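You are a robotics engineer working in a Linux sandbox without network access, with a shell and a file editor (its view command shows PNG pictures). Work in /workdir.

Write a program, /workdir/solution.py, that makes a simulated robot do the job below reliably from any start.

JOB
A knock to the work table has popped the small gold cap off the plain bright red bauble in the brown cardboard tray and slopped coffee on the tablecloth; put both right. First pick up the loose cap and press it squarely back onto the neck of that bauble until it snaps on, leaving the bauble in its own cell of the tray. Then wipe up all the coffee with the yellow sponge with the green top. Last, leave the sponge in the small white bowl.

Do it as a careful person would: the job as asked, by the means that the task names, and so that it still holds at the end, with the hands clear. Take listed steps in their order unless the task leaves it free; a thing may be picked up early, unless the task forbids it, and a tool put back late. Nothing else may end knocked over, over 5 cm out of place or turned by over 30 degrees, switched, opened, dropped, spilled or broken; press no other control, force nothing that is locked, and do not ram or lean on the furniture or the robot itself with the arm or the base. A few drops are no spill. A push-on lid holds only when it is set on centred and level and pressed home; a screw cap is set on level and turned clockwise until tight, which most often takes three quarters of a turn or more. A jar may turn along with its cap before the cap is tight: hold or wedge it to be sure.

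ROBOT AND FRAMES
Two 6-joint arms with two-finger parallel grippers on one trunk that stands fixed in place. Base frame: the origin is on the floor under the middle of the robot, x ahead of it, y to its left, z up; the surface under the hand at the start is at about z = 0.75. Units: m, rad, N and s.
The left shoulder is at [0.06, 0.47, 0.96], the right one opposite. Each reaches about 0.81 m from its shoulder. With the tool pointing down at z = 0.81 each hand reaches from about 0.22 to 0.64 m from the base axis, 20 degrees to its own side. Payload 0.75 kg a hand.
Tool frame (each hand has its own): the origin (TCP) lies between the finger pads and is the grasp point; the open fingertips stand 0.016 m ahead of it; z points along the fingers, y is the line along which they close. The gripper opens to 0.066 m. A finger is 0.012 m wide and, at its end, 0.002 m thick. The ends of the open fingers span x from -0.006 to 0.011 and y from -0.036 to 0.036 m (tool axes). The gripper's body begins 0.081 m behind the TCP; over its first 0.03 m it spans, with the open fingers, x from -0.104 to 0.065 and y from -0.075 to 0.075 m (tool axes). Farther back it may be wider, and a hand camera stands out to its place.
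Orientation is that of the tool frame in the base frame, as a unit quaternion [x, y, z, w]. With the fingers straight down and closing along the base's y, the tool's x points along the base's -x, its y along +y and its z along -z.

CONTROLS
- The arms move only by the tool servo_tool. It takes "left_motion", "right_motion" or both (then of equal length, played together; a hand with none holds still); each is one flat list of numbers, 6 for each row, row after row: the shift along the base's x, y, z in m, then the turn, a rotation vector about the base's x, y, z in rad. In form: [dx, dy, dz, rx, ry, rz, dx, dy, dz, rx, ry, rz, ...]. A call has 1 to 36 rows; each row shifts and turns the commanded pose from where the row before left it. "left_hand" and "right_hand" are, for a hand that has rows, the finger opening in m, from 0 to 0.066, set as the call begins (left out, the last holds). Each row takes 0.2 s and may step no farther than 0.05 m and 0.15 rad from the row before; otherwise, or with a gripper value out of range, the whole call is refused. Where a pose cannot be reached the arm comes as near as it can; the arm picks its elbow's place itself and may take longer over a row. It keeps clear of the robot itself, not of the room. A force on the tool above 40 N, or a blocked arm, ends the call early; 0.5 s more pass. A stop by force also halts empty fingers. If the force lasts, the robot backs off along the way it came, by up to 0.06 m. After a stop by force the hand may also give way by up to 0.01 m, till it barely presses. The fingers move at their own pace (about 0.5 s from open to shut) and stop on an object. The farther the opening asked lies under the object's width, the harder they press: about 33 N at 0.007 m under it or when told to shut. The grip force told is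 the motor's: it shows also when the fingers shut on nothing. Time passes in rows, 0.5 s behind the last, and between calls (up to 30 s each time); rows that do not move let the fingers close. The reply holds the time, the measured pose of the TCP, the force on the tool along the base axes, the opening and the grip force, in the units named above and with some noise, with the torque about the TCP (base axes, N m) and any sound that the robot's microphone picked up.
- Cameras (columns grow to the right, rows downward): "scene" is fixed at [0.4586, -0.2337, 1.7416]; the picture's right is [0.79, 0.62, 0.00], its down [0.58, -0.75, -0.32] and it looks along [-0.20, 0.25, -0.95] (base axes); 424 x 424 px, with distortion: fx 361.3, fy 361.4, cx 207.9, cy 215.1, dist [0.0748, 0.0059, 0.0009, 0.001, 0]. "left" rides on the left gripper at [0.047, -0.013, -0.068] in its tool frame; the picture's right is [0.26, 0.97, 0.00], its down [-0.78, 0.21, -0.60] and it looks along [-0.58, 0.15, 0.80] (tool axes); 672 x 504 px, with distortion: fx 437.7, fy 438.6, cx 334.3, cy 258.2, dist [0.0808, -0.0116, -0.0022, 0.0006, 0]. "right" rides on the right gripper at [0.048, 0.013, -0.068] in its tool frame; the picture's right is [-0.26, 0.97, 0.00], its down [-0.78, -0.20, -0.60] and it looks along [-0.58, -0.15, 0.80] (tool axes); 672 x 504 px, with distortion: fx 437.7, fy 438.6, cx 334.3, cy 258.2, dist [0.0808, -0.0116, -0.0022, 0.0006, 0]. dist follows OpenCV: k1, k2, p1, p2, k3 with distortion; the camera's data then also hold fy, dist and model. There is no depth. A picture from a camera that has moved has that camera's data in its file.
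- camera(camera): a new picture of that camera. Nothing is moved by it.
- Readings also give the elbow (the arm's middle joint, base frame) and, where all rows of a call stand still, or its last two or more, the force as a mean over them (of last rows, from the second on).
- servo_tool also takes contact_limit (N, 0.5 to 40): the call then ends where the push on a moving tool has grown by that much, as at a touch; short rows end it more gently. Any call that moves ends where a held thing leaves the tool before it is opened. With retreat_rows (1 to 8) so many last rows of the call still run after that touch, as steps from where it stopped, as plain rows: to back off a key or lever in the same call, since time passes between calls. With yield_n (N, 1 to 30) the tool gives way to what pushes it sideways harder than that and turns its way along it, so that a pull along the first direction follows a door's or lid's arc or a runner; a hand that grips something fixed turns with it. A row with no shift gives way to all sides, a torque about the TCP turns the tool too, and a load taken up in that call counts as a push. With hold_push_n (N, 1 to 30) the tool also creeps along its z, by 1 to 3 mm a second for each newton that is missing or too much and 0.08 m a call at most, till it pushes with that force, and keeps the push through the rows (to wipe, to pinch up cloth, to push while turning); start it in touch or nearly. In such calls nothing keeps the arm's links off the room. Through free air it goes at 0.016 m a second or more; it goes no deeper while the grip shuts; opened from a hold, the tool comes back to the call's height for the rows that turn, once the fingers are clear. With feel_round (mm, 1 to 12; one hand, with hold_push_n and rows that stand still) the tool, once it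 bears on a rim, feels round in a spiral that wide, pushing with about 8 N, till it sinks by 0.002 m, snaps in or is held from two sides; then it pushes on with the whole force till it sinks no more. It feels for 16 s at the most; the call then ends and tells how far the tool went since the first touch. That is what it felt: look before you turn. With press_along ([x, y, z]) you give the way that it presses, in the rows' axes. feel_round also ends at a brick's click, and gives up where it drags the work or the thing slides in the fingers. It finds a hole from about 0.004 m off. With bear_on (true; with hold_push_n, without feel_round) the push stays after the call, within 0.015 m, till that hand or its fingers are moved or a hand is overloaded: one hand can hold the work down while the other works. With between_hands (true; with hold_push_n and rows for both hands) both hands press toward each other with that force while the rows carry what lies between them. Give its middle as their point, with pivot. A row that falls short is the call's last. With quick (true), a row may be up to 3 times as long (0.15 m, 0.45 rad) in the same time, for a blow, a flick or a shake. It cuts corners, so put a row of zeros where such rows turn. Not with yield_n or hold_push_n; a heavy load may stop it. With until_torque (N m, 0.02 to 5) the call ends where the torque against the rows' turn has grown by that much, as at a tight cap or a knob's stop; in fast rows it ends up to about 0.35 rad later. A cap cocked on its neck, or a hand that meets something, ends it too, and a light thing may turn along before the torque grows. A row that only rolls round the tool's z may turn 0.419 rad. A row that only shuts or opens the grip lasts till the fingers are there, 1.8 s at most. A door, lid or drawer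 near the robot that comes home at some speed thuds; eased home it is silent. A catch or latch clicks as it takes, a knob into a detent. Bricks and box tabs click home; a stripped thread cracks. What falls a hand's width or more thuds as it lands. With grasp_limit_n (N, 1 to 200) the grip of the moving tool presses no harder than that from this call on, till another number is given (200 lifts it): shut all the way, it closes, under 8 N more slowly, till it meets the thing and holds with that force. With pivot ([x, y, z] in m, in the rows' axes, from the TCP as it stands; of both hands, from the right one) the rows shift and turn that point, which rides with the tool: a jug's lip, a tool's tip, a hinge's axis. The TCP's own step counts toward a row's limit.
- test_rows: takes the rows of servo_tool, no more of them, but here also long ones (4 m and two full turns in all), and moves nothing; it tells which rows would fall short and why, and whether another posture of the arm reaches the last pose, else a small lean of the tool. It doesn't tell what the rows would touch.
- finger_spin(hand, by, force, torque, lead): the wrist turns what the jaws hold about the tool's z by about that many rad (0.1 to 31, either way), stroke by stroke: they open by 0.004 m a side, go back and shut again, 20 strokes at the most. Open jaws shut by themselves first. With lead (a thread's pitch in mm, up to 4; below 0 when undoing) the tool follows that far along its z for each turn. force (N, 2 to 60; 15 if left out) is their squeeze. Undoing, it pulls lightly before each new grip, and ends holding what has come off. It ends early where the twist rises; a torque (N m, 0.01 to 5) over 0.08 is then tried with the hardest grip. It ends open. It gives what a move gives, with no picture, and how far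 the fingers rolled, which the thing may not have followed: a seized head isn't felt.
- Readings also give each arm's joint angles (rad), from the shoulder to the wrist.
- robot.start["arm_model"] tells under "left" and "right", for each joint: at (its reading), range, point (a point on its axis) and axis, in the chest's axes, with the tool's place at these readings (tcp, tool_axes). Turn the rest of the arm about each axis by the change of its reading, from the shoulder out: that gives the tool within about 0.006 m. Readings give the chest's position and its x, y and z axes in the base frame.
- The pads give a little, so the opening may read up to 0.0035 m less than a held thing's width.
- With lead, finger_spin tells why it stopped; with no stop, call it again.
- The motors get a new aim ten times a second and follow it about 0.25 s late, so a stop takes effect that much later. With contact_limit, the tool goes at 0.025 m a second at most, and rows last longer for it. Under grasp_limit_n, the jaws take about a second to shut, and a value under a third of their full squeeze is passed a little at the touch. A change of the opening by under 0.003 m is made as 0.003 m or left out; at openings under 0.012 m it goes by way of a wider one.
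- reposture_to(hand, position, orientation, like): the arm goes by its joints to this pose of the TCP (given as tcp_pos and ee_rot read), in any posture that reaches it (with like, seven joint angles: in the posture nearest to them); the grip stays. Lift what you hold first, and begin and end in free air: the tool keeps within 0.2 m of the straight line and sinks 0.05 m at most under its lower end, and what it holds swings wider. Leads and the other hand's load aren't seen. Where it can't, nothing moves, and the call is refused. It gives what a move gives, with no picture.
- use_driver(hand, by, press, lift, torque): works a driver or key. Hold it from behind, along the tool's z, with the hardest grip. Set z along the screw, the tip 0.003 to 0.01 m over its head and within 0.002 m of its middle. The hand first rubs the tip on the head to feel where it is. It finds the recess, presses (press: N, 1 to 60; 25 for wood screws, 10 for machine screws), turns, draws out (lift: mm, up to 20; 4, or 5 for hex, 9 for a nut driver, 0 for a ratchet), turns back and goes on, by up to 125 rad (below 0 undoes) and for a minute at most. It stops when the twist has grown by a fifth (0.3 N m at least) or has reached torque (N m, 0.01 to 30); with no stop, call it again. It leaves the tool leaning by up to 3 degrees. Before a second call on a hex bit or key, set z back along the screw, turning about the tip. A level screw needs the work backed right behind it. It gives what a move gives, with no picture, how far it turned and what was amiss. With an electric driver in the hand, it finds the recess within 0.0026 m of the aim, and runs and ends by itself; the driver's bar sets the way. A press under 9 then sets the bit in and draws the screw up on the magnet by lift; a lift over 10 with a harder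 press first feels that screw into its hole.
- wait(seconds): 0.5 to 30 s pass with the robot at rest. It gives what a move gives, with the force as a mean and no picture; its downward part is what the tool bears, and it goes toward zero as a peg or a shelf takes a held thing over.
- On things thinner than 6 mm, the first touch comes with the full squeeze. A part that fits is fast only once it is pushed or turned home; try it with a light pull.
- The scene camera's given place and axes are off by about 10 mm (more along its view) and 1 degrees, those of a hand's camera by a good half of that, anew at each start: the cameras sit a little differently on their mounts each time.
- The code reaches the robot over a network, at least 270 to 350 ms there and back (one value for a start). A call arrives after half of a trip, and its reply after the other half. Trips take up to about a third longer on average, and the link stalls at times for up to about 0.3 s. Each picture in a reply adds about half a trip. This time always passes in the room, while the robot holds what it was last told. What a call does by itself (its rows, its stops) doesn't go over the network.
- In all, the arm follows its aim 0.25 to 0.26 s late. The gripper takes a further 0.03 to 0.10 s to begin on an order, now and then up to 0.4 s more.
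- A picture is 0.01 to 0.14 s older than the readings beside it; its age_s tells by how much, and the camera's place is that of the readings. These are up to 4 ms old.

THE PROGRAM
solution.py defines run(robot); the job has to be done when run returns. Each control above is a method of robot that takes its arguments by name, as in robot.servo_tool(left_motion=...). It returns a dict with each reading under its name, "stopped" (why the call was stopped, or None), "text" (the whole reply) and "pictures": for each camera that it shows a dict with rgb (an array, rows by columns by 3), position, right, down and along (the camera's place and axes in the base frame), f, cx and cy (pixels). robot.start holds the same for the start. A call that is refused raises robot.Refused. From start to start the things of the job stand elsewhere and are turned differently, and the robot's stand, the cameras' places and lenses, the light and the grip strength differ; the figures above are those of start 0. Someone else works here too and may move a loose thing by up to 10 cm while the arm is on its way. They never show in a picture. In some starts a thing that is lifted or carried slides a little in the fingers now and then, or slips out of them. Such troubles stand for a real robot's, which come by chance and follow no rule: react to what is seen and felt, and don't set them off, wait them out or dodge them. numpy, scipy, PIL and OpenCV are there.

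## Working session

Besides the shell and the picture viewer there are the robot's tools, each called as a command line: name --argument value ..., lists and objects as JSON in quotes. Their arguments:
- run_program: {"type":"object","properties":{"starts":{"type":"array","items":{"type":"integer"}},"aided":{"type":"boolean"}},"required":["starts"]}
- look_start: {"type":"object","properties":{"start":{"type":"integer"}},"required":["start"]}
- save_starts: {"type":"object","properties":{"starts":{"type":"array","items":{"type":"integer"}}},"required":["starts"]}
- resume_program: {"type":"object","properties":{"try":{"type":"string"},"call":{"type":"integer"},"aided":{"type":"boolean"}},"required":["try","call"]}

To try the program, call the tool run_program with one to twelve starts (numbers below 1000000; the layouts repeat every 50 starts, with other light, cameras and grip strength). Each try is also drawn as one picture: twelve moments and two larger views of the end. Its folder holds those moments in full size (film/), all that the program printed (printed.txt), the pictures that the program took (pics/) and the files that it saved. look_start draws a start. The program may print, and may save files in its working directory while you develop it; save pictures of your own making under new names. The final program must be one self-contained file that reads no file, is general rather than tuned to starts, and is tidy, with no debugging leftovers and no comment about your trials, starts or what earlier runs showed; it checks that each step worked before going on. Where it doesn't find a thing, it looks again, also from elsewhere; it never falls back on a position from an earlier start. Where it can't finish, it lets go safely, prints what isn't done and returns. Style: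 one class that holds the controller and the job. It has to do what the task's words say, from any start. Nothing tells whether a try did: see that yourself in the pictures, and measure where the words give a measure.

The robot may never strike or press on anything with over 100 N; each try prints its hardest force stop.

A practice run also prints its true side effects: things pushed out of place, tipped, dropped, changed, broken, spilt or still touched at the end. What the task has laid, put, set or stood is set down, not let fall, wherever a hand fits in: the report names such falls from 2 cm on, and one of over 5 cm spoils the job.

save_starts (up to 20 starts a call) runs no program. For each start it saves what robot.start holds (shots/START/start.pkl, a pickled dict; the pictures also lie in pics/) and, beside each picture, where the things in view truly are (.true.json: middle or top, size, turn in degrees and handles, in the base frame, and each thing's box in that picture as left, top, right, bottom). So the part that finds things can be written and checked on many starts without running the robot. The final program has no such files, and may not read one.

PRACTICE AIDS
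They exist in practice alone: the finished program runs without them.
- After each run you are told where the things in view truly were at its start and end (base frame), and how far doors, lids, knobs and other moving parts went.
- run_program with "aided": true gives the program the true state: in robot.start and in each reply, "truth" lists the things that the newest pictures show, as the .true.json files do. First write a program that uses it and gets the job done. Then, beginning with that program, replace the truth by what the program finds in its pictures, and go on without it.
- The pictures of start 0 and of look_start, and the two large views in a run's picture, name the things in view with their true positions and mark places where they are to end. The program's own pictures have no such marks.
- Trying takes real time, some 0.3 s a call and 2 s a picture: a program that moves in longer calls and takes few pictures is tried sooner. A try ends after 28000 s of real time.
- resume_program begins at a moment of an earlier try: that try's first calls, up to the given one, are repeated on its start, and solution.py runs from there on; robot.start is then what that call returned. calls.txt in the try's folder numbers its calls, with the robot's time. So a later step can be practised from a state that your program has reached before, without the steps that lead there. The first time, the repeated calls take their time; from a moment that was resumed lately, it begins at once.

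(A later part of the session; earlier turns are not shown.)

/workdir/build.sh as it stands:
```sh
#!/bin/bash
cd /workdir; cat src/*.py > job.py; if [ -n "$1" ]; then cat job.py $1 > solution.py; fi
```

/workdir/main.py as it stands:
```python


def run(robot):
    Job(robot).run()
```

```bash
cd /workdir && ./build.sh main.py && awk 'length>120 {print FILENAME": "FNR": "length}' solution.py; python -m pyflakes solution.py 2>&1 | head; python -c "import ast;ast.parse(open('/workdir/solution.py').read())"; wc -l solution.py; grep -n "print\|open(\|truth" solution.py
```

```text
python3.13: No module named pyflakes
1586 solution.py
84:        print("Not done: " + "; ".join(undone) if undone else "Done: cap on, coffee wiped up, sponge in the bowl.")
1419:            footprint = np.uint8(np.all(np.abs(cells @ frame) <= np.array(SPONGE) / 2, axis=-1))
1420:            allowed = places[(cv2.erode(free, footprint) > 0) & within_reach]
```

```bash
cd /workdir && cp solution.py final_v4.py
```

```text
(no output)
```

run_program --starts '[356,357,358,359,360,361,362,363,364,365,366,367]' --aided false

```text
start 356: the program ran to its end; ended at 434 s after 198 calls; force stops 1, the hardest at 53 N; side effects: none; picture: runs/071_start356/film.png
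truly, at the start (base frame, m): plain bauble middle [0.374, 0.328, 0.786], turned -90.0 degrees; sponge middle [0.39, -0.302, 0.766]; weighing bowl middle [0.439, -0.182, 0.774], turned 78.0 degrees; bauble cap middle [0.374, 0.112, 0.823], turned -90.0 degrees; bauble cap middle [0.374, 0.184, 0.823], turned -90.0 degrees; bauble cap middle [0.374, 0.256, 0.823], turned -90.0 degrees; bauble cap middle [0.446, 0.184, 0.823], turned -90.0 degrees; plain bauble middle [0.374, 0.112, 0.786], turned -90.0 degrees; plain bauble middle [0.374, 0.184, 0.786], turned -90.0 degrees; kitchen scale tare button middle [0.539, -0.105, 0.769], slid to -0.0 (shut 0.0, open 0.002); bauble cap middle [0.446, 0.256, 0.823], turned -90.0 degrees; plain bauble middle [0.374, 0.256, 0.786], turned -90.0 degrees; plain bauble middle [0.446, 0.184, 0.786], turned -90.0 degrees; bauble cap middle [0.29, 0.07, 0.759], turned -90.0 degrees; bauble tray middle [0.41, 0.22, 0.764], turned -90.0 degrees; plain bauble middle [0.446, 0.256, 0.786], turned -90.0 degrees
truly, at the end (base frame, m): plain bauble middle [0.37, 0.33, 0.786], turned -93.0 degrees; sponge middle [0.45, -0.173, 0.8]; weighing bowl middle [0.439, -0.182, 0.774], turned 78.0 degrees; bauble cap middle [0.447, 0.328, 0.823], turned -90.0 degrees; bauble cap middle [0.374, 0.256, 0.823], turned -90.0 degrees; plain bauble middle [0.446, 0.328, 0.786], turned -90.0 degrees; plain bauble middle [0.374, 0.256, 0.786], turned -90.0 degrees; bauble cap middle [0.446, 0.256, 0.823], turned -90.0 degrees; bauble cap middle [0.419, 0.306, 0.763], turned 25.0 degrees; bauble cap middle [0.374, 0.184, 0.823], turned -90.0 degrees; plain bauble middle [0.446, 0.256, 0.786], turned -90.0 degrees; cash box key middle [0.52, -0.673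, 0.79], turned to 0.0 degrees (shut 0.0, open 90.0); gift card middle [0.545, -0.46, 0.75], turned -90.0 degrees; heat press switch middle [0.534, 0.627, 0.771], slid to 0.0 (shut 0.0, open 0.014); white print blank middle [0.545, 0.51, 0.751], turned -90.0 degrees; engraver switch middle [0.634, 0.337, 0.95], slid to 0.0 (shut 0.0, open 0.014)
truly, parts that move: kitchen scale tare button slides from 0 (shut) to 2 (open) mm: -0 at the start, -0 to -0 on the way, -0 at the end; heat press switch slides from 0 (shut) to 14 (open) mm: 0 at the start, 0 to 0 on the way, 0 at the end; engraver switch slides from 0 (shut) to 14 (open) mm: 0 at the start, 0 to 0 on the way, 0 at the end; turntable switch slides from 0 (shut) to 14 (open) mm: 0 at the start, 0 to 0 on the way, 0 at the end; turntable plate turns from 0 (shut) to 360 (open) degrees: 0 at the start, 0 to 0 on the way, 0 at the end; cash box lid turns from 0 (shut) to 105 (open) degrees: -0 at the start, -0 to -0 on the way, -0 at the end; cash box key turns from 0 (shut) to 90 (open) degrees: 0 at the start, 0 to 0 on the way, 0 at the end
Not done: the cap is not on the bauble (the cap was not found)

start 357: the program ran to its end; ended at 357 s after 165 calls; force stops 0; side effects: none; picture: runs/071_start357/film.png
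truly, at the start (base frame, m): plain bauble middle [0.374, 0.278, 0.786], turned -90.0 degrees; sponge middle [0.289, -0.24, 0.766]; weighing bowl middle [0.442, -0.296, 0.774], turned -100.0 degrees; bauble cap middle [0.374, 0.134, 0.823], turned -90.0 degrees; bauble cap middle [0.374, 0.062, 0.823], turned -90.0 degrees; bauble cap middle [0.374, 0.206, 0.823], turned -90.0 degrees; bauble cap middle [0.446, 0.134, 0.823], turned -90.0 degrees; plain bauble middle [0.374, 0.134, 0.786], turned -90.0 degrees; plain bauble middle [0.374, 0.062, 0.786], turned -90.0 degrees; bauble cap middle [0.446, 0.206, 0.823], turned -90.0 degrees; plain bauble middle [0.374, 0.206, 0.786], turned -90.0 degrees; plain bauble middle [0.446, 0.134, 0.786], turned -90.0 degrees; plain bauble middle [0.446, 0.206, 0.786], turned -90.0 degrees; bauble tray middle [0.41, 0.17, 0.764], turned -90.0 degrees; bauble cap middle [0.29, 0.02, 0.759], turned -90.0 degrees; bauble cap middle [0.446, 0.278, 0.823], turned -90.0 degrees
truly, at the end (base frame, m): plain bauble middle [0.373, 0.278, 0.786], turned -90.0 degrees; sponge middle [0.453, -0.287, 0.8]; weighing bowl middle [0.442, -0.296, 0.774], turned -100.0 degrees; bauble cap middle [0.372, 0.278, 0.823], turned -90.0 degrees; bauble cap middle [0.446, 0.278, 0.823], turned -90.0 degrees; bauble cap middle [0.374, 0.206, 0.823], turned -90.0 degrees; plain bauble middle [0.446, 0.278, 0.786], turned -90.0 degrees; rubber stamp middle [0.54, -0.39, 0.789], turned -90.0 degrees; plain bauble middle [0.374, 0.206, 0.786], turned -90.0 degrees; white print blank middle [0.545, 0.46, 0.751], turned -90.0 degrees; gift card middle [0.545, -0.51, 0.75], turned -90.0 degrees; bauble cap middle [0.446, 0.206, 0.823], turned -90.0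 degrees; cash box key middle [0.52, -0.723, 0.79], turned to 0.0 degrees (shut 0.0, open 90.0); plain bauble middle [0.446, 0.206, 0.786], turned -90.0 degrees
truly, parts that move: kitchen scale tare button slides from 0 (shut) to 2 (open) mm: -0 at the start, -0 to -0 on the way, -0 at the end; turntable switch slides from 0 (shut) to 14 (open) mm: 0 at the start, 0 to 0 on the way, 0 at the end; turntable plate turns from 0 (shut) to 360 (open) degrees: 0 at the start, 0 to 0 on the way, 0 at the end; cash box lid turns from 0 (shut) to 105 (open) degrees: -0 at the start, -0 to -0 on the way, -0 at the end; cash box key turns from 0 (shut) to 90 (open) degrees: 0 at the start, 0 to 0 on the way, 0 at the end
Done: cap on, coffee wiped up, sponge in the bowl.

start 358: the program ran to its end; ended at 249 s after 114 calls; force stops 0; side effects: none; picture: runs/071_start358/film.png
truly, at the start (base frame, m): plain bauble middle [0.374, 0.228, 0.786], turned -90.0 degrees; sponge middle [0.313, -0.273, 0.766]; weighing bowl middle [0.442, -0.324, 0.774], turned 180.0 degrees; bauble cap middle [0.374, 0.084, 0.823], turned -90.0 degrees; bauble cap middle [0.374, 0.012, 0.823], turned -90.0 degrees; bauble cap middle [0.374, 0.156, 0.823], turned -90.0 degrees; kitchen scale tare button middle [0.539, -0.205, 0.769], slid to -0.0 (shut 0.0, open 0.002); plain bauble middle [0.374, 0.084, 0.786], turned -90.0 degrees; bauble cap middle [0.446, 0.084, 0.823], turned -90.0 degrees; plain bauble middle [0.374, 0.012, 0.786], turned -90.0 degrees; plain bauble middle [0.374, 0.156, 0.786], turned -90.0 degrees; bauble cap middle [0.446, 0.156, 0.823], turned -90.0 degrees; plain bauble middle [0.446, 0.084, 0.786], turned -90.0 degrees; bauble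 tray middle [0.41, 0.12, 0.764], turned -90.0 degrees; plain bauble middle [0.446, 0.156, 0.786], turned -90.0 degrees; bauble cap middle [0.446, 0.228, 0.823], turned -90.0 degrees
truly, at the end (base frame, m): plain bauble middle [0.373, 0.229, 0.786], turned -90.0 degrees; sponge middle [0.454, -0.318, 0.8]; weighing bowl middle [0.442, -0.324, 0.774], turned 180.0 degrees; bauble cap middle [0.373, 0.23, 0.823], turned -91.0 degrees; rubber stamp middle [0.54, -0.44, 0.789], turned -90.0 degrees; bauble cap middle [0.446, 0.228, 0.823], turned -90.0 degrees; gift card middle [0.545, -0.56, 0.75], turned -90.0 degrees; white print blank middle [0.545, 0.41, 0.751], turned -90.0 degrees; plain bauble middle [0.446, 0.228, 0.786], turned -90.0 degrees; bauble cap middle [0.374, 0.156, 0.823], turned -90.0 degrees
truly, parts that move: kitchen scale tare button slides from 0 (shut) to 2 (open) mm: -0 at the start, -0 to -0 on the way, -0 at the end; turntable switch slides from 0 (shut) to 14 (open) mm: 0 at the start, 0 to 0 on the way, 0 at the end; turntable plate turns from 0 (shut) to 360 (open) degrees: 0 at the start, 0 to 0 on the way, 0 at the end; cash box lid turns from 0 (shut) to 105 (open) degrees: -0 at the start, -0 to -0 on the way, -0 at the end
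Done: cap on, coffee wiped up, sponge in the bowl.

start 359: the program ran to its end; ended at 296 s after 134 calls; force stops 0; side effects: none; picture: runs/071_start359/film.png
truly, at the start (base frame, m): plain bauble middle [0.374, 0.328, 0.786], turned -90.0 degrees; sponge middle [0.297, -0.223, 0.766]; weighing bowl middle [0.456, -0.22, 0.774], turned 32.0 degrees; bauble cap middle [0.374, 0.184, 0.823], turned -90.0 degrees; bauble cap middle [0.374, 0.256, 0.823], turned -90.0 degrees; bauble cap middle [0.446, 0.184, 0.823], turned -90.0 degrees; bauble cap middle [0.446, 0.256, 0.823], turned -90.0 degrees; bauble cap middle [0.374, 0.112, 0.823], turned -90.0 degrees; plain bauble middle [0.374, 0.184, 0.786], turned -90.0 degrees; plain bauble middle [0.374, 0.256, 0.786], turned -90.0 degrees; bauble cap middle [0.446, 0.328, 0.823], turned -90.0 degrees; plain bauble middle [0.446, 0.184, 0.786], turned -90.0 degrees; plain bauble middle [0.446, 0.256, 0.786], turned -90.0 degrees; plain bauble middle [0.374, 0.112, 0.786], turned -90.0 degrees; bauble tray middle [0.41, 0.22, 0.764], turned -90.0 degrees; plain bauble middle [0.446, 0.328, 0.786], turned -90.0 degrees
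truly, at the end (base frame, m): plain bauble middle [0.373, 0.328, 0.786], turned -90.0 degrees; sponge middle [0.467, -0.213, 0.8]; weighing bowl middle [0.456, -0.22, 0.774], turned 32.0 degrees; bauble cap middle [0.373, 0.328, 0.823], turned -70.0 degrees; bauble cap middle [0.446, 0.328, 0.823], turned -90.0 degrees; bauble cap middle [0.374, 0.256, 0.823], turned -90.0 degrees; plain bauble middle [0.446, 0.328, 0.786], turned -90.0 degrees; plain bauble middle [0.374, 0.256, 0.786], turned -90.0 degrees; bauble cap middle [0.446, 0.256, 0.823], turned -90.0 degrees; plain bauble middle [0.446, 0.256, 0.786], turned -90.0 degrees; bauble cap middle [0.374, 0.184, 0.823], turned -90.0 degrees; cash box key middle [0.52, -0.673, 0.79], turned to 0.0 degrees (shut 0.0, open 90.0); white print blank middle [0.545, 0.51, 0.751], turned -90.0 degrees; gift card middle [0.545, -0.46, 0.75], turned -90.0 degrees; plain bauble middle [0.374, 0.184, 0.786], turned -90.0 degrees; rubber stamp middle [0.54, -0.34, 0.789], turned -90.0 degrees
truly, parts that move: kitchen scale tare button slides from 0 (shut) to 2 (open) mm: -0 at the start, -0 to -0 on the way, -0 at the end; turntable switch slides from 0 (shut) to 14 (open) mm: 0 at the start, 0 to 0 on the way, 0 at the end; turntable plate turns from 0 (shut) to 360 (open) degrees: 0 at the start, 0 to 0 on the way, 0 at the end; cash box lid turns from 0 (shut) to 105 (open) degrees: -0 at the start, -0 to -0 on the way, -0 at the end; cash box key turns from 0 (shut) to 90 (open) degrees: 0 at the start, 0 to 0 on the way, 0 at the end
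Done: cap on, coffee wiped up, sponge in the bowl.

start 360: the program ran to its end; ended at 311 s after 144 calls; force stops 0; side effects: none; picture: runs/071_start360/film.png
truly, at the start (base frame, m): plain bauble middle [0.374, 0.328, 0.786], turned -90.0 degrees; sponge middle [0.285, -0.135, 0.766]; weighing bowl middle [0.439, -0.304, 0.774], turned -30.0 degrees; bauble cap middle [0.374, 0.256, 0.823], turned -90.0 degrees; bauble cap middle [0.374, 0.184, 0.823], turned -90.0 degrees; bauble cap middle [0.446, 0.256, 0.823], turned -90.0 degrees; bauble cap middle [0.446, 0.184, 0.823], turned -90.0 degrees; bauble cap middle [0.374, 0.112, 0.823], turned -90.0 degrees; plain bauble middle [0.374, 0.256, 0.786], turned -90.0 degrees; bauble cap middle [0.446, 0.328, 0.823], turned -90.0 degrees; plain bauble middle [0.374, 0.184, 0.786], turned -90.0 degrees; plain bauble middle [0.446, 0.256, 0.786], turned -90.0 degrees; plain bauble middle [0.446, 0.184, 0.786], turned -90.0 degrees; plain bauble middle [0.374, 0.112, 0.786], turned -90.0 degrees; bauble tray middle [0.41, 0.22, 0.764], turned -90.0 degrees; plain bauble middle [0.446, 0.328, 0.786], turned -90.0 degrees
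truly, at the end (base frame, m): plain bauble middle [0.375, 0.329, 0.786], turned -90.0 degrees; sponge middle [0.45, -0.296, 0.8]; weighing bowl middle [0.439, -0.304, 0.774], turned -30.0 degrees; bauble cap middle [0.375, 0.33, 0.823], turned -111.0 degrees; bauble cap middle [0.446, 0.328, 0.823], turned -90.0 degrees; bauble cap middle [0.374, 0.256, 0.823], turned -90.0 degrees; plain bauble middle [0.446, 0.328, 0.786], turned -90.0 degrees; plain bauble middle [0.374, 0.256, 0.786], turned -90.0 degrees; bauble cap middle [0.446, 0.256, 0.823], turned -90.0 degrees; plain bauble middle [0.446, 0.256, 0.786], turned -90.0 degrees; bauble cap middle [0.374, 0.184, 0.823], turned -90.0 degrees; cash box key middle [0.52, -0.673, 0.79], turned to 0.0 degrees (shut 0.0, open 90.0); gift card middle [0.545, -0.46, 0.75], turned -90.0 degrees; engraver switch middle [0.634, 0.337, 0.95], slid to 0.0 (shut 0.0, open 0.014); rubber stamp middle [0.54, -0.34, 0.789], turned -90.0 degrees; plain bauble middle [0.374, 0.184, 0.786], turned -90.0 degrees
truly, parts that move: kitchen scale tare button slides from 0 (shut) to 2 (open) mm: -0 at the start, -0 to -0 on the way, -0 at the end; engraver switch slides from 0 (shut) to 14 (open) mm: 0 at the start, 0 to 0 on the way, 0 at the end; turntable switch slides from 0 (shut) to 14 (open) mm: 0 at the start, 0 to 0 on the way, 0 at the end; turntable plate turns from 0 (shut) to 360 (open) degrees: 0 at the start, 0 to 0 on the way, 0 at the end; cash box lid turns from 0 (shut) to 105 (open) degrees: -0 at the start, -0 to -0 on the way, -0 at the end; cash box key turns from 0 (shut) to 90 (open) degrees: 0 at the start, 0 to 0 on the way, 0 at the end
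Done: cap on, coffee wiped up, sponge in the bowl.

start 361: the program ran to its end; ended at 259 s after 115 calls; force stops 0; side effects: none; picture: runs/071_start361/film.png
truly, at the start (base frame, m): plain bauble middle [0.374, 0.228, 0.786], turned -90.0 degrees; sponge middle [0.299, -0.252, 0.766]; weighing bowl middle [0.442, -0.356, 0.774], turned -81.0 degrees; bauble cap middle [0.374, 0.084, 0.823], turned -90.0 degrees; bauble cap middle [0.374, 0.012, 0.823], turned -90.0 degrees; bauble cap middle [0.446, 0.084, 0.823], turned -90.0 degrees; bauble cap middle [0.374, 0.156, 0.823], turned -90.0 degrees; plain bauble middle [0.374, 0.084, 0.786], turned -90.0 degrees; plain bauble middle [0.374, 0.012, 0.786], turned -90.0 degrees; bauble cap middle [0.446, 0.156, 0.823], turned -90.0 degrees; plain bauble middle [0.446, 0.084, 0.786], turned -90.0 degrees; plain bauble middle [0.374, 0.156, 0.786], turned -90.0 degrees; kitchen scale tare button middle [0.539, -0.205, 0.769], slid to -0.0 (shut 0.0, open 0.002); plain bauble middle [0.446, 0.156, 0.786], turned -90.0 degrees; bauble tray middle [0.41, 0.12, 0.764], turned -90.0 degrees; transfer sheet middle [0.57, -0.33, 0.751], its own corners [[0.525, -0.285, 0.75], [0.525, -0.375, 0.75], [0.615, -0.375, 0.75], [0.615, -0.285, 0.75]], 100% lying open
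truly, at the end (base frame, m): plain bauble middle [0.374, 0.228, 0.786], turned -90.0 degrees; sponge middle [0.455, -0.352, 0.8]; weighing bowl middle [0.442, -0.356, 0.774], turned -81.0 degrees; bauble cap middle [0.373, 0.229, 0.823], turned -119.0 degrees; heat press switch middle [0.534, 0.527, 0.771], slid to 0.0 (shut 0.0, open 0.014); rubber stamp middle [0.54, -0.44, 0.789], turned -90.0 degrees; bauble cap middle [0.446, 0.228, 0.823], turned -90.0 degrees; gift card middle [0.545, -0.56, 0.75], turned -90.0 degrees; white print blank middle [0.545, 0.41, 0.751], turned -90.0 degrees; plain bauble middle [0.446, 0.228, 0.786], turned -90.0 degrees; bauble cap middle [0.374, 0.156, 0.823], turned -90.0 degrees
truly, parts that move: kitchen scale tare button slides from 0 (shut) to 2 (open) mm: -0 at the start, -0 to -0 on the way, -0 at the end; heat press switch slides from 0 (shut) to 14 (open) mm: 0 at the start, 0 to 0 on the way, 0 at the end; turntable switch slides from 0 (shut) to 14 (open) mm: 0 at the start, 0 to 0 on the way, 0 at the end; turntable plate turns from 0 (shut) to 360 (open) degrees: 0 at the start, 0 to 0 on the way, 0 at the end
Done: cap on, coffee wiped up, sponge in the bowl.

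start 362: the program ran to its end; ended at 288 s after 135 calls; force stops 0; side effects: none; picture: runs/071_start362/film.png
truly, at the start (base frame, m): plain bauble middle [0.374, 0.328, 0.786], turned -90.0 degrees; sponge middle [0.274, -0.134, 0.766]; weighing bowl middle [0.448, -0.259, 0.774], turned -6.0 degrees; bauble cap middle [0.374, 0.184, 0.823], turned -90.0 degrees; bauble cap middle [0.374, 0.256, 0.823], turned -90.0 degrees; bauble cap middle [0.446, 0.184, 0.823], turned -90.0 degrees; bauble cap middle [0.446, 0.256, 0.823], turned -90.0 degrees; plain bauble middle [0.374, 0.184, 0.786], turned -90.0 degrees; bauble cap middle [0.446, 0.328, 0.823], turned -90.0 degrees; plain bauble middle [0.374, 0.256, 0.786], turned -90.0 degrees; plain bauble middle [0.446, 0.184, 0.786], turned -90.0 degrees; plain bauble middle [0.446, 0.256, 0.786], turned -90.0 degrees; plain bauble middle [0.374, 0.112, 0.786], turned -90.0 degrees; bauble tray middle [0.41, 0.22, 0.764], turned -90.0 degrees; plain bauble middle [0.446, 0.328, 0.786], turned -90.0 degrees; turntable switch middle [0.528, 0.157, 0.767], slid to 0.0 (shut 0.0, open 0.014)
truly, at the end (base frame, m): plain bauble middle [0.373, 0.328, 0.786], turned -90.0 degrees; sponge middle [0.461, -0.253, 0.8]; weighing bowl middle [0.448, -0.259, 0.774], turned -7.0 degrees; bauble cap middle [0.373, 0.329, 0.823], turned -91.0 degrees; bauble cap middle [0.446, 0.328, 0.823], turned -90.0 degrees; bauble cap middle [0.374, 0.256, 0.823], turned -90.0 degrees; plain bauble middle [0.446, 0.328, 0.786], turned -90.0 degrees; plain bauble middle [0.374, 0.256, 0.786], turned -90.0 degrees; bauble cap middle [0.446, 0.256, 0.823], turned -90.0 degrees; plain bauble middle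 [0.446, 0.256, 0.786], turned -90.0 degrees; bauble cap middle [0.374, 0.184, 0.823], turned -90.0 degrees; cash box key middle [0.52, -0.673, 0.79], turned to 0.0 degrees (shut 0.0, open 90.0); gift card middle [0.545, -0.46, 0.75], turned -90.0 degrees; plain bauble middle [0.374, 0.184, 0.786], turned -90.0 degrees; rubber stamp middle [0.54, -0.34, 0.789], turned -90.0 degrees; bauble tray middle [0.41, 0.22, 0.764], turned -90.0 degrees
truly, parts that move: turntable switch slides from 0 (shut) to 14 (open) mm: 0 at the start, 0 to 0 on the way, 0 at the end; kitchen scale tare button slides from 0 (shut) to 2 (open) mm: -0 at the start, -0 to -0 on the way, -0 at the end; cash box key turns from 0 (shut) to 90 (open) degrees: 0 at the start, 0 to 0 on the way, 0 at the end; turntable plate turns from 0 (shut) to 360 (open) degrees: 0 at the start, 0 to 0 on the way, 0 at the end; cash box lid turns from 0 (shut) to 105 (open) degrees: -0 at the start, -0 to -0 on the way, -0 at the end
Done: cap on, coffee wiped up, sponge in the bowl.

start 363: the program ran to its end; ended at 378 s after 169 calls; force stops 2, the hardest at 53 N; side effects: none; picture: runs/071_start363/film.png
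truly, at the start (base frame, m): plain bauble middle [0.374, 0.228, 0.786], turned -90.0 degrees; sponge middle [0.293, -0.303, 0.766]; weighing bowl middle [0.468, -0.308, 0.774], turned 179.0 degrees; bauble cap middle [0.374, 0.084, 0.823], turned -90.0 degrees; bauble cap middle [0.374, 0.012, 0.823], turned -90.0 degrees; bauble cap middle [0.374, 0.156, 0.823], turned -90.0 degrees; plain bauble middle [0.374, 0.084, 0.786], turned -90.0 degrees; kitchen scale tare button middle [0.539, -0.205, 0.769], slid to -0.0 (shut 0.0, open 0.002); bauble cap middle [0.446, 0.084, 0.823], turned -90.0 degrees; plain bauble middle [0.374, 0.012, 0.786], turned -90.0 degrees; plain bauble middle [0.374, 0.156, 0.786], turned -90.0 degrees; bauble cap middle [0.446, 0.156, 0.823], turned -90.0 degrees; bauble cap middle [0.29, -0.03, 0.759], turned -90.0 degrees; plain bauble middle [0.446, 0.084, 0.786], turned -90.0 degrees; bauble cap middle [0.446, 0.228, 0.823], turned -90.0 degrees; plain bauble middle [0.446, 0.156, 0.786], turned -90.0 degrees
truly, at the end (base frame, m): plain bauble middle [0.374, 0.228, 0.786], turned -90.0 degrees; sponge middle [0.481, -0.303, 0.8]; weighing bowl middle [0.468, -0.308, 0.774], turned 179.0 degrees; bauble cap middle [0.374, 0.229, 0.823], turned -98.0 degrees; rubber stamp middle [0.54, -0.44, 0.789], turned -90.0 degrees; bauble cap middle [0.446, 0.228, 0.823], turned -90.0 degrees; gift card middle [0.545, -0.56, 0.75], turned -90.0 degrees; plain bauble middle [0.446, 0.228, 0.786], turned -90.0 degrees; white print blank middle [0.545, 0.41, 0.751], turned -90.0 degrees; bauble cap middle [0.374, 0.156, 0.823], turned -90.0 degrees
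truly, parts that move: kitchen scale tare button slides from 0 (shut) to 2 (open) mm: -0 at the start, -0 to -0 on the way, -0 at the end; turntable switch slides from 0 (shut) to 14 (open) mm: 0 at the start, 0 to 0 on the way, 0 at the end; heat press switch slides from 0 (shut) to 14 (open) mm: 0 at the start, 0 to 0 on the way, 0 at the end; turntable plate turns from 0 (shut) to 360 (open) degrees: 0 at the start, 0 to 0 on the way, 0 at the end; cash box lid turns from 0 (shut) to 105 (open) degrees: -0 at the start, -0 to -0 on the way, -0 at the end
Done: cap on, coffee wiped up, sponge in the bowl.

start 364: the program ran to its end; ended at 316 s after 140 calls; force stops 0; side effects: none; picture: runs/071_start364/film.png
truly, at the start (base frame, m): plain bauble middle [0.424, 0.278, 0.786], turned -90.0 degrees; sponge middle [0.356, -0.217, 0.766]; weighing bowl middle [0.499, -0.301, 0.774], turned -167.0 degrees; bauble cap middle [0.424, 0.134, 0.823], turned -90.0 degrees; bauble cap middle [0.424, 0.206, 0.823], turned -90.0 degrees; bauble cap middle [0.424, 0.062, 0.823], turned -90.0 degrees; plain bauble middle [0.424, 0.134, 0.786], turned -90.0 degrees; plain bauble middle [0.424, 0.206, 0.786], turned -90.0 degrees; bauble cap middle [0.496, 0.134, 0.823], turned -90.0 degrees; bauble cap middle [0.496, 0.206, 0.823], turned -90.0 degrees; plain bauble middle [0.424, 0.062, 0.786], turned -90.0 degrees; bauble cap middle [0.496, 0.278, 0.823], turned -90.0 degrees; plain bauble middle [0.496, 0.134, 0.786], turned -90.0 degrees; plain bauble middle [0.496, 0.206, 0.786], turned -90.0 degrees; bauble tray middle [0.46, 0.17, 0.764], turned -90.0 degrees; bauble cap middle [0.34, 0.02, 0.759], turned -90.0 degrees
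truly, at the end (base frame, m): plain bauble middle [0.426, 0.279, 0.786], turned -90.0 degrees; sponge middle [0.5, -0.341, 0.8]; weighing bowl middle [0.487, -0.343, 0.774], turned -167.0 degrees; bauble cap middle [0.426, 0.279, 0.823], turned -90.0 degrees; bauble cap middle [0.496, 0.278, 0.823], turned -90.0 degrees; bauble cap middle [0.424, 0.206, 0.823], turned -90.0 degrees; plain bauble middle [0.496, 0.278, 0.786], turned -90.0 degrees; plain bauble middle [0.424, 0.206, 0.786], turned -90.0 degrees; bauble cap middle [0.496, 0.206, 0.823], turned -90.0 degrees
truly, parts that move: kitchen scale tare button slides from 0 (shut) to 2 (open) mm: -0 at the start, -0 to -0 on the way, -0 at the end; heat press switch slides from 0 (shut) to 14 (open) mm: 0 at the start, 0 to 0 on the way, 0 at the end; turntable switch slides from 0 (shut) to 14 (open) mm: 0 at the start, 0 to 0 on the way, 0 at the end; turntable plate turns from 0 (shut) to 360 (open) degrees: 0 at the start, 0 to 0 on the way, 0 at the end; cash box key turns from 0 (shut) to 90 (open) degrees: 0 at the start, 0 to 0 on the way, 0 at the end; cash box lid turns from 0 (shut) to 105 (open) degrees: -0 at the start, -0 to -0 on the way, -0 at the end
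Done: cap on, coffee wiped up, sponge in the bowl.

start 365: the program ran to its end; ended at 269 s after 116 calls; force stops 0; side effects: none; picture: runs/071_start365/film.png
truly, at the start (base frame, m): plain bauble middle [0.374, 0.278, 0.786], turned -90.0 degrees; sponge middle [0.276, -0.133, 0.766]; weighing bowl middle [0.433, -0.282, 0.774], turned 90.0 degrees; bauble cap middle [0.374, 0.206, 0.823], turned -90.0 degrees; bauble cap middle [0.374, 0.134, 0.823], turned -90.0 degrees; bauble cap middle [0.446, 0.206, 0.823], turned -90.0 degrees; bauble cap middle [0.446, 0.134, 0.823], turned -90.0 degrees; bauble cap middle [0.446, 0.278, 0.823], turned -90.0 degrees; plain bauble middle [0.374, 0.206, 0.786], turned -90.0 degrees; bauble cap middle [0.374, 0.062, 0.823], turned -90.0 degrees; plain bauble middle [0.374, 0.134, 0.786], turned -90.0 degrees; plain bauble middle [0.446, 0.206, 0.786], turned -90.0 degrees; plain bauble middle [0.446, 0.134, 0.786], turned -90.0 degrees; plain bauble middle [0.446, 0.278, 0.786], turned -90.0 degrees; bauble tray middle [0.41, 0.17, 0.764], turned -90.0 degrees; plain bauble middle [0.374, 0.062, 0.786], turned -90.0 degrees
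truly, at the end (base frame, m): plain bauble middle [0.373, 0.279, 0.786], turned -90.0 degrees; sponge middle [0.447, -0.276, 0.8]; weighing bowl middle [0.433, -0.282, 0.774], turned 90.0 degrees; bauble cap middle [0.372, 0.279, 0.823], turned -90.0 degrees; bauble cap middle [0.446, 0.278, 0.823], turned -90.0 degrees; bauble cap middle [0.374, 0.206, 0.823], turned -90.0 degrees; plain bauble middle [0.446, 0.278, 0.786], turned -90.0 degrees; heat press switch middle [0.534, 0.577, 0.771], slid to 0.0 (shut 0.0, open 0.014); rubber stamp middle [0.54, -0.39, 0.789], turned -90.0 degrees; plain bauble middle [0.374, 0.206, 0.786], turned -90.0 degrees; white print blank middle [0.545, 0.46, 0.751], turned -90.0 degrees; gift card middle [0.545, -0.51, 0.75], turned -90.0 degrees; bauble cap middle [0.446, 0.206, 0.823], turned -90.0 degrees; cash box key middle [0.52, -0.723, 0.79], turned to 0.0 degrees (shut 0.0, open 90.0); plain bauble middle [0.446, 0.206, 0.786], turned -90.0 degrees
truly, parts that move: kitchen scale tare button slides from 0 (shut) to 2 (open) mm: -0 at the start, -0 to -0 on the way, -0 at the end; turntable switch slides from 0 (shut) to 14 (open) mm: 0 at the start, 0 to 0 on the way, 0 at the end; heat press switch slides from 0 (shut) to 14 (open) mm: 0 at the start, 0 to 0 on the way, 0 at the end; turntable plate turns from 0 (shut) to 360 (open) degrees: 0 at the start, 0 to 0 on the way, 0 at the end; cash box lid turns from 0 (shut) to 105 (open) degrees: -0 at the start, -0 to -0 on the way, -0 at the end; cash box key turns from 0 (shut) to 90 (open) degrees: 0 at the start, 0 to 0 on the way, 0 at the end
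Done: cap on, coffee wiped up, sponge in the bowl.

start 366: the program ran to its end; ended at 278 s after 120 calls; force stops 0; side effects: none; picture: runs/071_start366/film.png
truly, at the start (base frame, m): plain bauble middle [0.374, 0.278, 0.786], turned -90.0 degrees; sponge middle [0.275, -0.125, 0.766]; weighing bowl middle [0.44, -0.264, 0.774], turned 74.0 degrees; bauble cap middle [0.374, 0.134, 0.823], turned -90.0 degrees; bauble cap middle [0.374, 0.206, 0.823], turned -90.0 degrees; bauble cap middle [0.446, 0.134, 0.823], turned -90.0 degrees; bauble cap middle [0.446, 0.206, 0.823], turned -90.0 degrees; plain bauble middle [0.374, 0.134, 0.786], turned -90.0 degrees; plain bauble middle [0.374, 0.206, 0.786], turned -90.0 degrees; plain bauble middle [0.446, 0.134, 0.786], turned -90.0 degrees; plain bauble middle [0.446, 0.206, 0.786], turned -90.0 degrees; bauble cap middle [0.446, 0.278, 0.823], turned -90.0 degrees; plain bauble middle [0.374, 0.062, 0.786], turned -90.0 degrees; bauble tray middle [0.41, 0.17, 0.764], turned -90.0 degrees; plain bauble middle [0.446, 0.278, 0.786], turned -90.0 degrees; turntable switch middle [0.529, 0.107, 0.767], slid to 0.0 (shut 0.0, open 0.014)
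truly, at the end (base frame, m): plain bauble middle [0.373, 0.279, 0.786], turned -90.0 degrees; sponge middle [0.453, -0.258, 0.8]; weighing bowl middle [0.44, -0.264, 0.774], turned 74.0 degrees; bauble cap middle [0.373, 0.279, 0.823], turned -90.0 degrees; bauble cap middle [0.446, 0.278, 0.823], turned -90.0 degrees; bauble cap middle [0.374, 0.206, 0.823], turned -90.0 degrees; plain bauble middle [0.446, 0.278, 0.786], turned -90.0 degrees; rubber stamp middle [0.54, -0.39, 0.789], turned -90.0 degrees; plain bauble middle [0.374, 0.206, 0.786], turned -90.0 degrees; gift card middle [0.545, -0.51, 0.75], turned -90.0 degrees; bauble cap middle [0.446, 0.206, 0.823], turned -90.0 degrees; cash box key middle [0.52, -0.723, 0.79], turned to 0.0 degrees (shut 0.0, open 90.0); plain bauble middle [0.446, 0.206, 0.786], turned -90.0 degrees
truly, parts that move: turntable switch slides from 0 (shut) to 14 (open) mm: 0 at the start, 0 to 0 on the way, 0 at the end; kitchen scale tare button slides from 0 (shut) to 2 (open) mm: -0 at the start, -0 to -0 on the way, -0 at the end; turntable plate turns from 0 (shut) to 360 (open) degrees: 0 at the start, 0 to 0 on the way, 0 at the end; cash box lid turns from 0 (shut) to 105 (open) degrees: -0 at the start, -0 to -0 on the way, -0 at the end; cash box key turns from 0 (shut) to 90 (open) degrees: 0 at the start, 0 to 0 on the way, 0 at the end
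Done: cap on, coffee wiped up, sponge in the bowl.

start 367: the program ran to its end; ended at 301 s after 135 calls; force stops 0; side effects: none; picture: runs/071_start367/film.png
truly, at the start (base frame, m): plain bauble middle [0.374, 0.278, 0.786], turned -90.0 degrees; sponge middle [0.305, -0.235, 0.766]; weighing bowl middle [0.46, -0.25, 0.774], turned -90.0 degrees; bauble cap middle [0.374, 0.134, 0.823], turned -90.0 degrees; bauble cap middle [0.374, 0.062, 0.823], turned -90.0 degrees; bauble cap middle [0.374, 0.206, 0.823], turned -90.0 degrees; plain bauble middle [0.374, 0.134, 0.786], turned -90.0 degrees; bauble cap middle [0.446, 0.134, 0.823], turned -90.0 degrees; plain bauble middle [0.374, 0.062, 0.786], turned -90.0 degrees; plain bauble middle [0.374, 0.206, 0.786], turned -90.0 degrees; bauble cap middle [0.446, 0.206, 0.823], turned -90.0 degrees; bauble cap middle [0.29, 0.02, 0.759], turned -90.0 degrees; plain bauble middle [0.446, 0.134, 0.786], turned -90.0 degrees; bauble tray middle [0.41, 0.17, 0.764], turned -90.0 degrees; plain bauble middle [0.446, 0.206, 0.786], turned -90.0 degrees; bauble cap middle [0.446, 0.278, 0.823], turned -90.0 degrees
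truly, at the end (base frame, m): plain bauble middle [0.373, 0.278, 0.786], turned -90.0 degrees; sponge middle [0.47, -0.241, 0.8]; weighing bowl middle [0.46, -0.25, 0.774], turned -90.0 degrees; bauble cap middle [0.373, 0.277, 0.823], turned -90.0 degrees; bauble cap middle [0.446, 0.278, 0.823], turned -90.0 degrees; bauble cap middle [0.374, 0.206, 0.823], turned -90.0 degrees; plain bauble middle [0.446, 0.278, 0.786], turned -90.0 degrees; plain bauble middle [0.374, 0.206, 0.786], turned -90.0 degrees; white print blank middle [0.545, 0.46, 0.751], turned -90.0 degrees; rubber stamp middle [0.54, -0.39, 0.789], turned -90.0 degrees; bauble cap middle [0.446, 0.206, 0.823], turned -90.0 degrees; gift card middle [0.545, -0.51, 0.75], turned -90.0 degrees; cash box key middle [0.52, -0.723, 0.79], turned to 0.0 degrees (shut 0.0, open 90.0); plain bauble middle [0.446, 0.206, 0.786], turned -90.0 degrees; engraver switch middle [0.634, 0.287, 0.95], slid to 0.0 (shut 0.0, open 0.014); bauble cap middle [0.374, 0.134, 0.823], turned -90.0 degrees
truly, parts that move: kitchen scale tare button slides from 0 (shut) to 2 (open) mm: -0 at the start, -0 to -0 on the way, -0 at the end; engraver switch slides from 0 (shut) to 14 (open) mm: 0 at the start, 0 to 0 on the way, 0 at the end; turntable switch slides from 0 (shut) to 14 (open) mm: 0 at the start, 0 to 0 on the way, 0 at the end; turntable plate turns from 0 (shut) to 360 (open) degrees: 0 at the start, 0 to 0 on the way, 0 at the end; cash box key turns from 0 (shut) to 90 (open) degrees: 0 at the start, 0 to 0 on the way, 0 at the end
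Done: cap on, coffee wiped up, sponge in the bowl.
```

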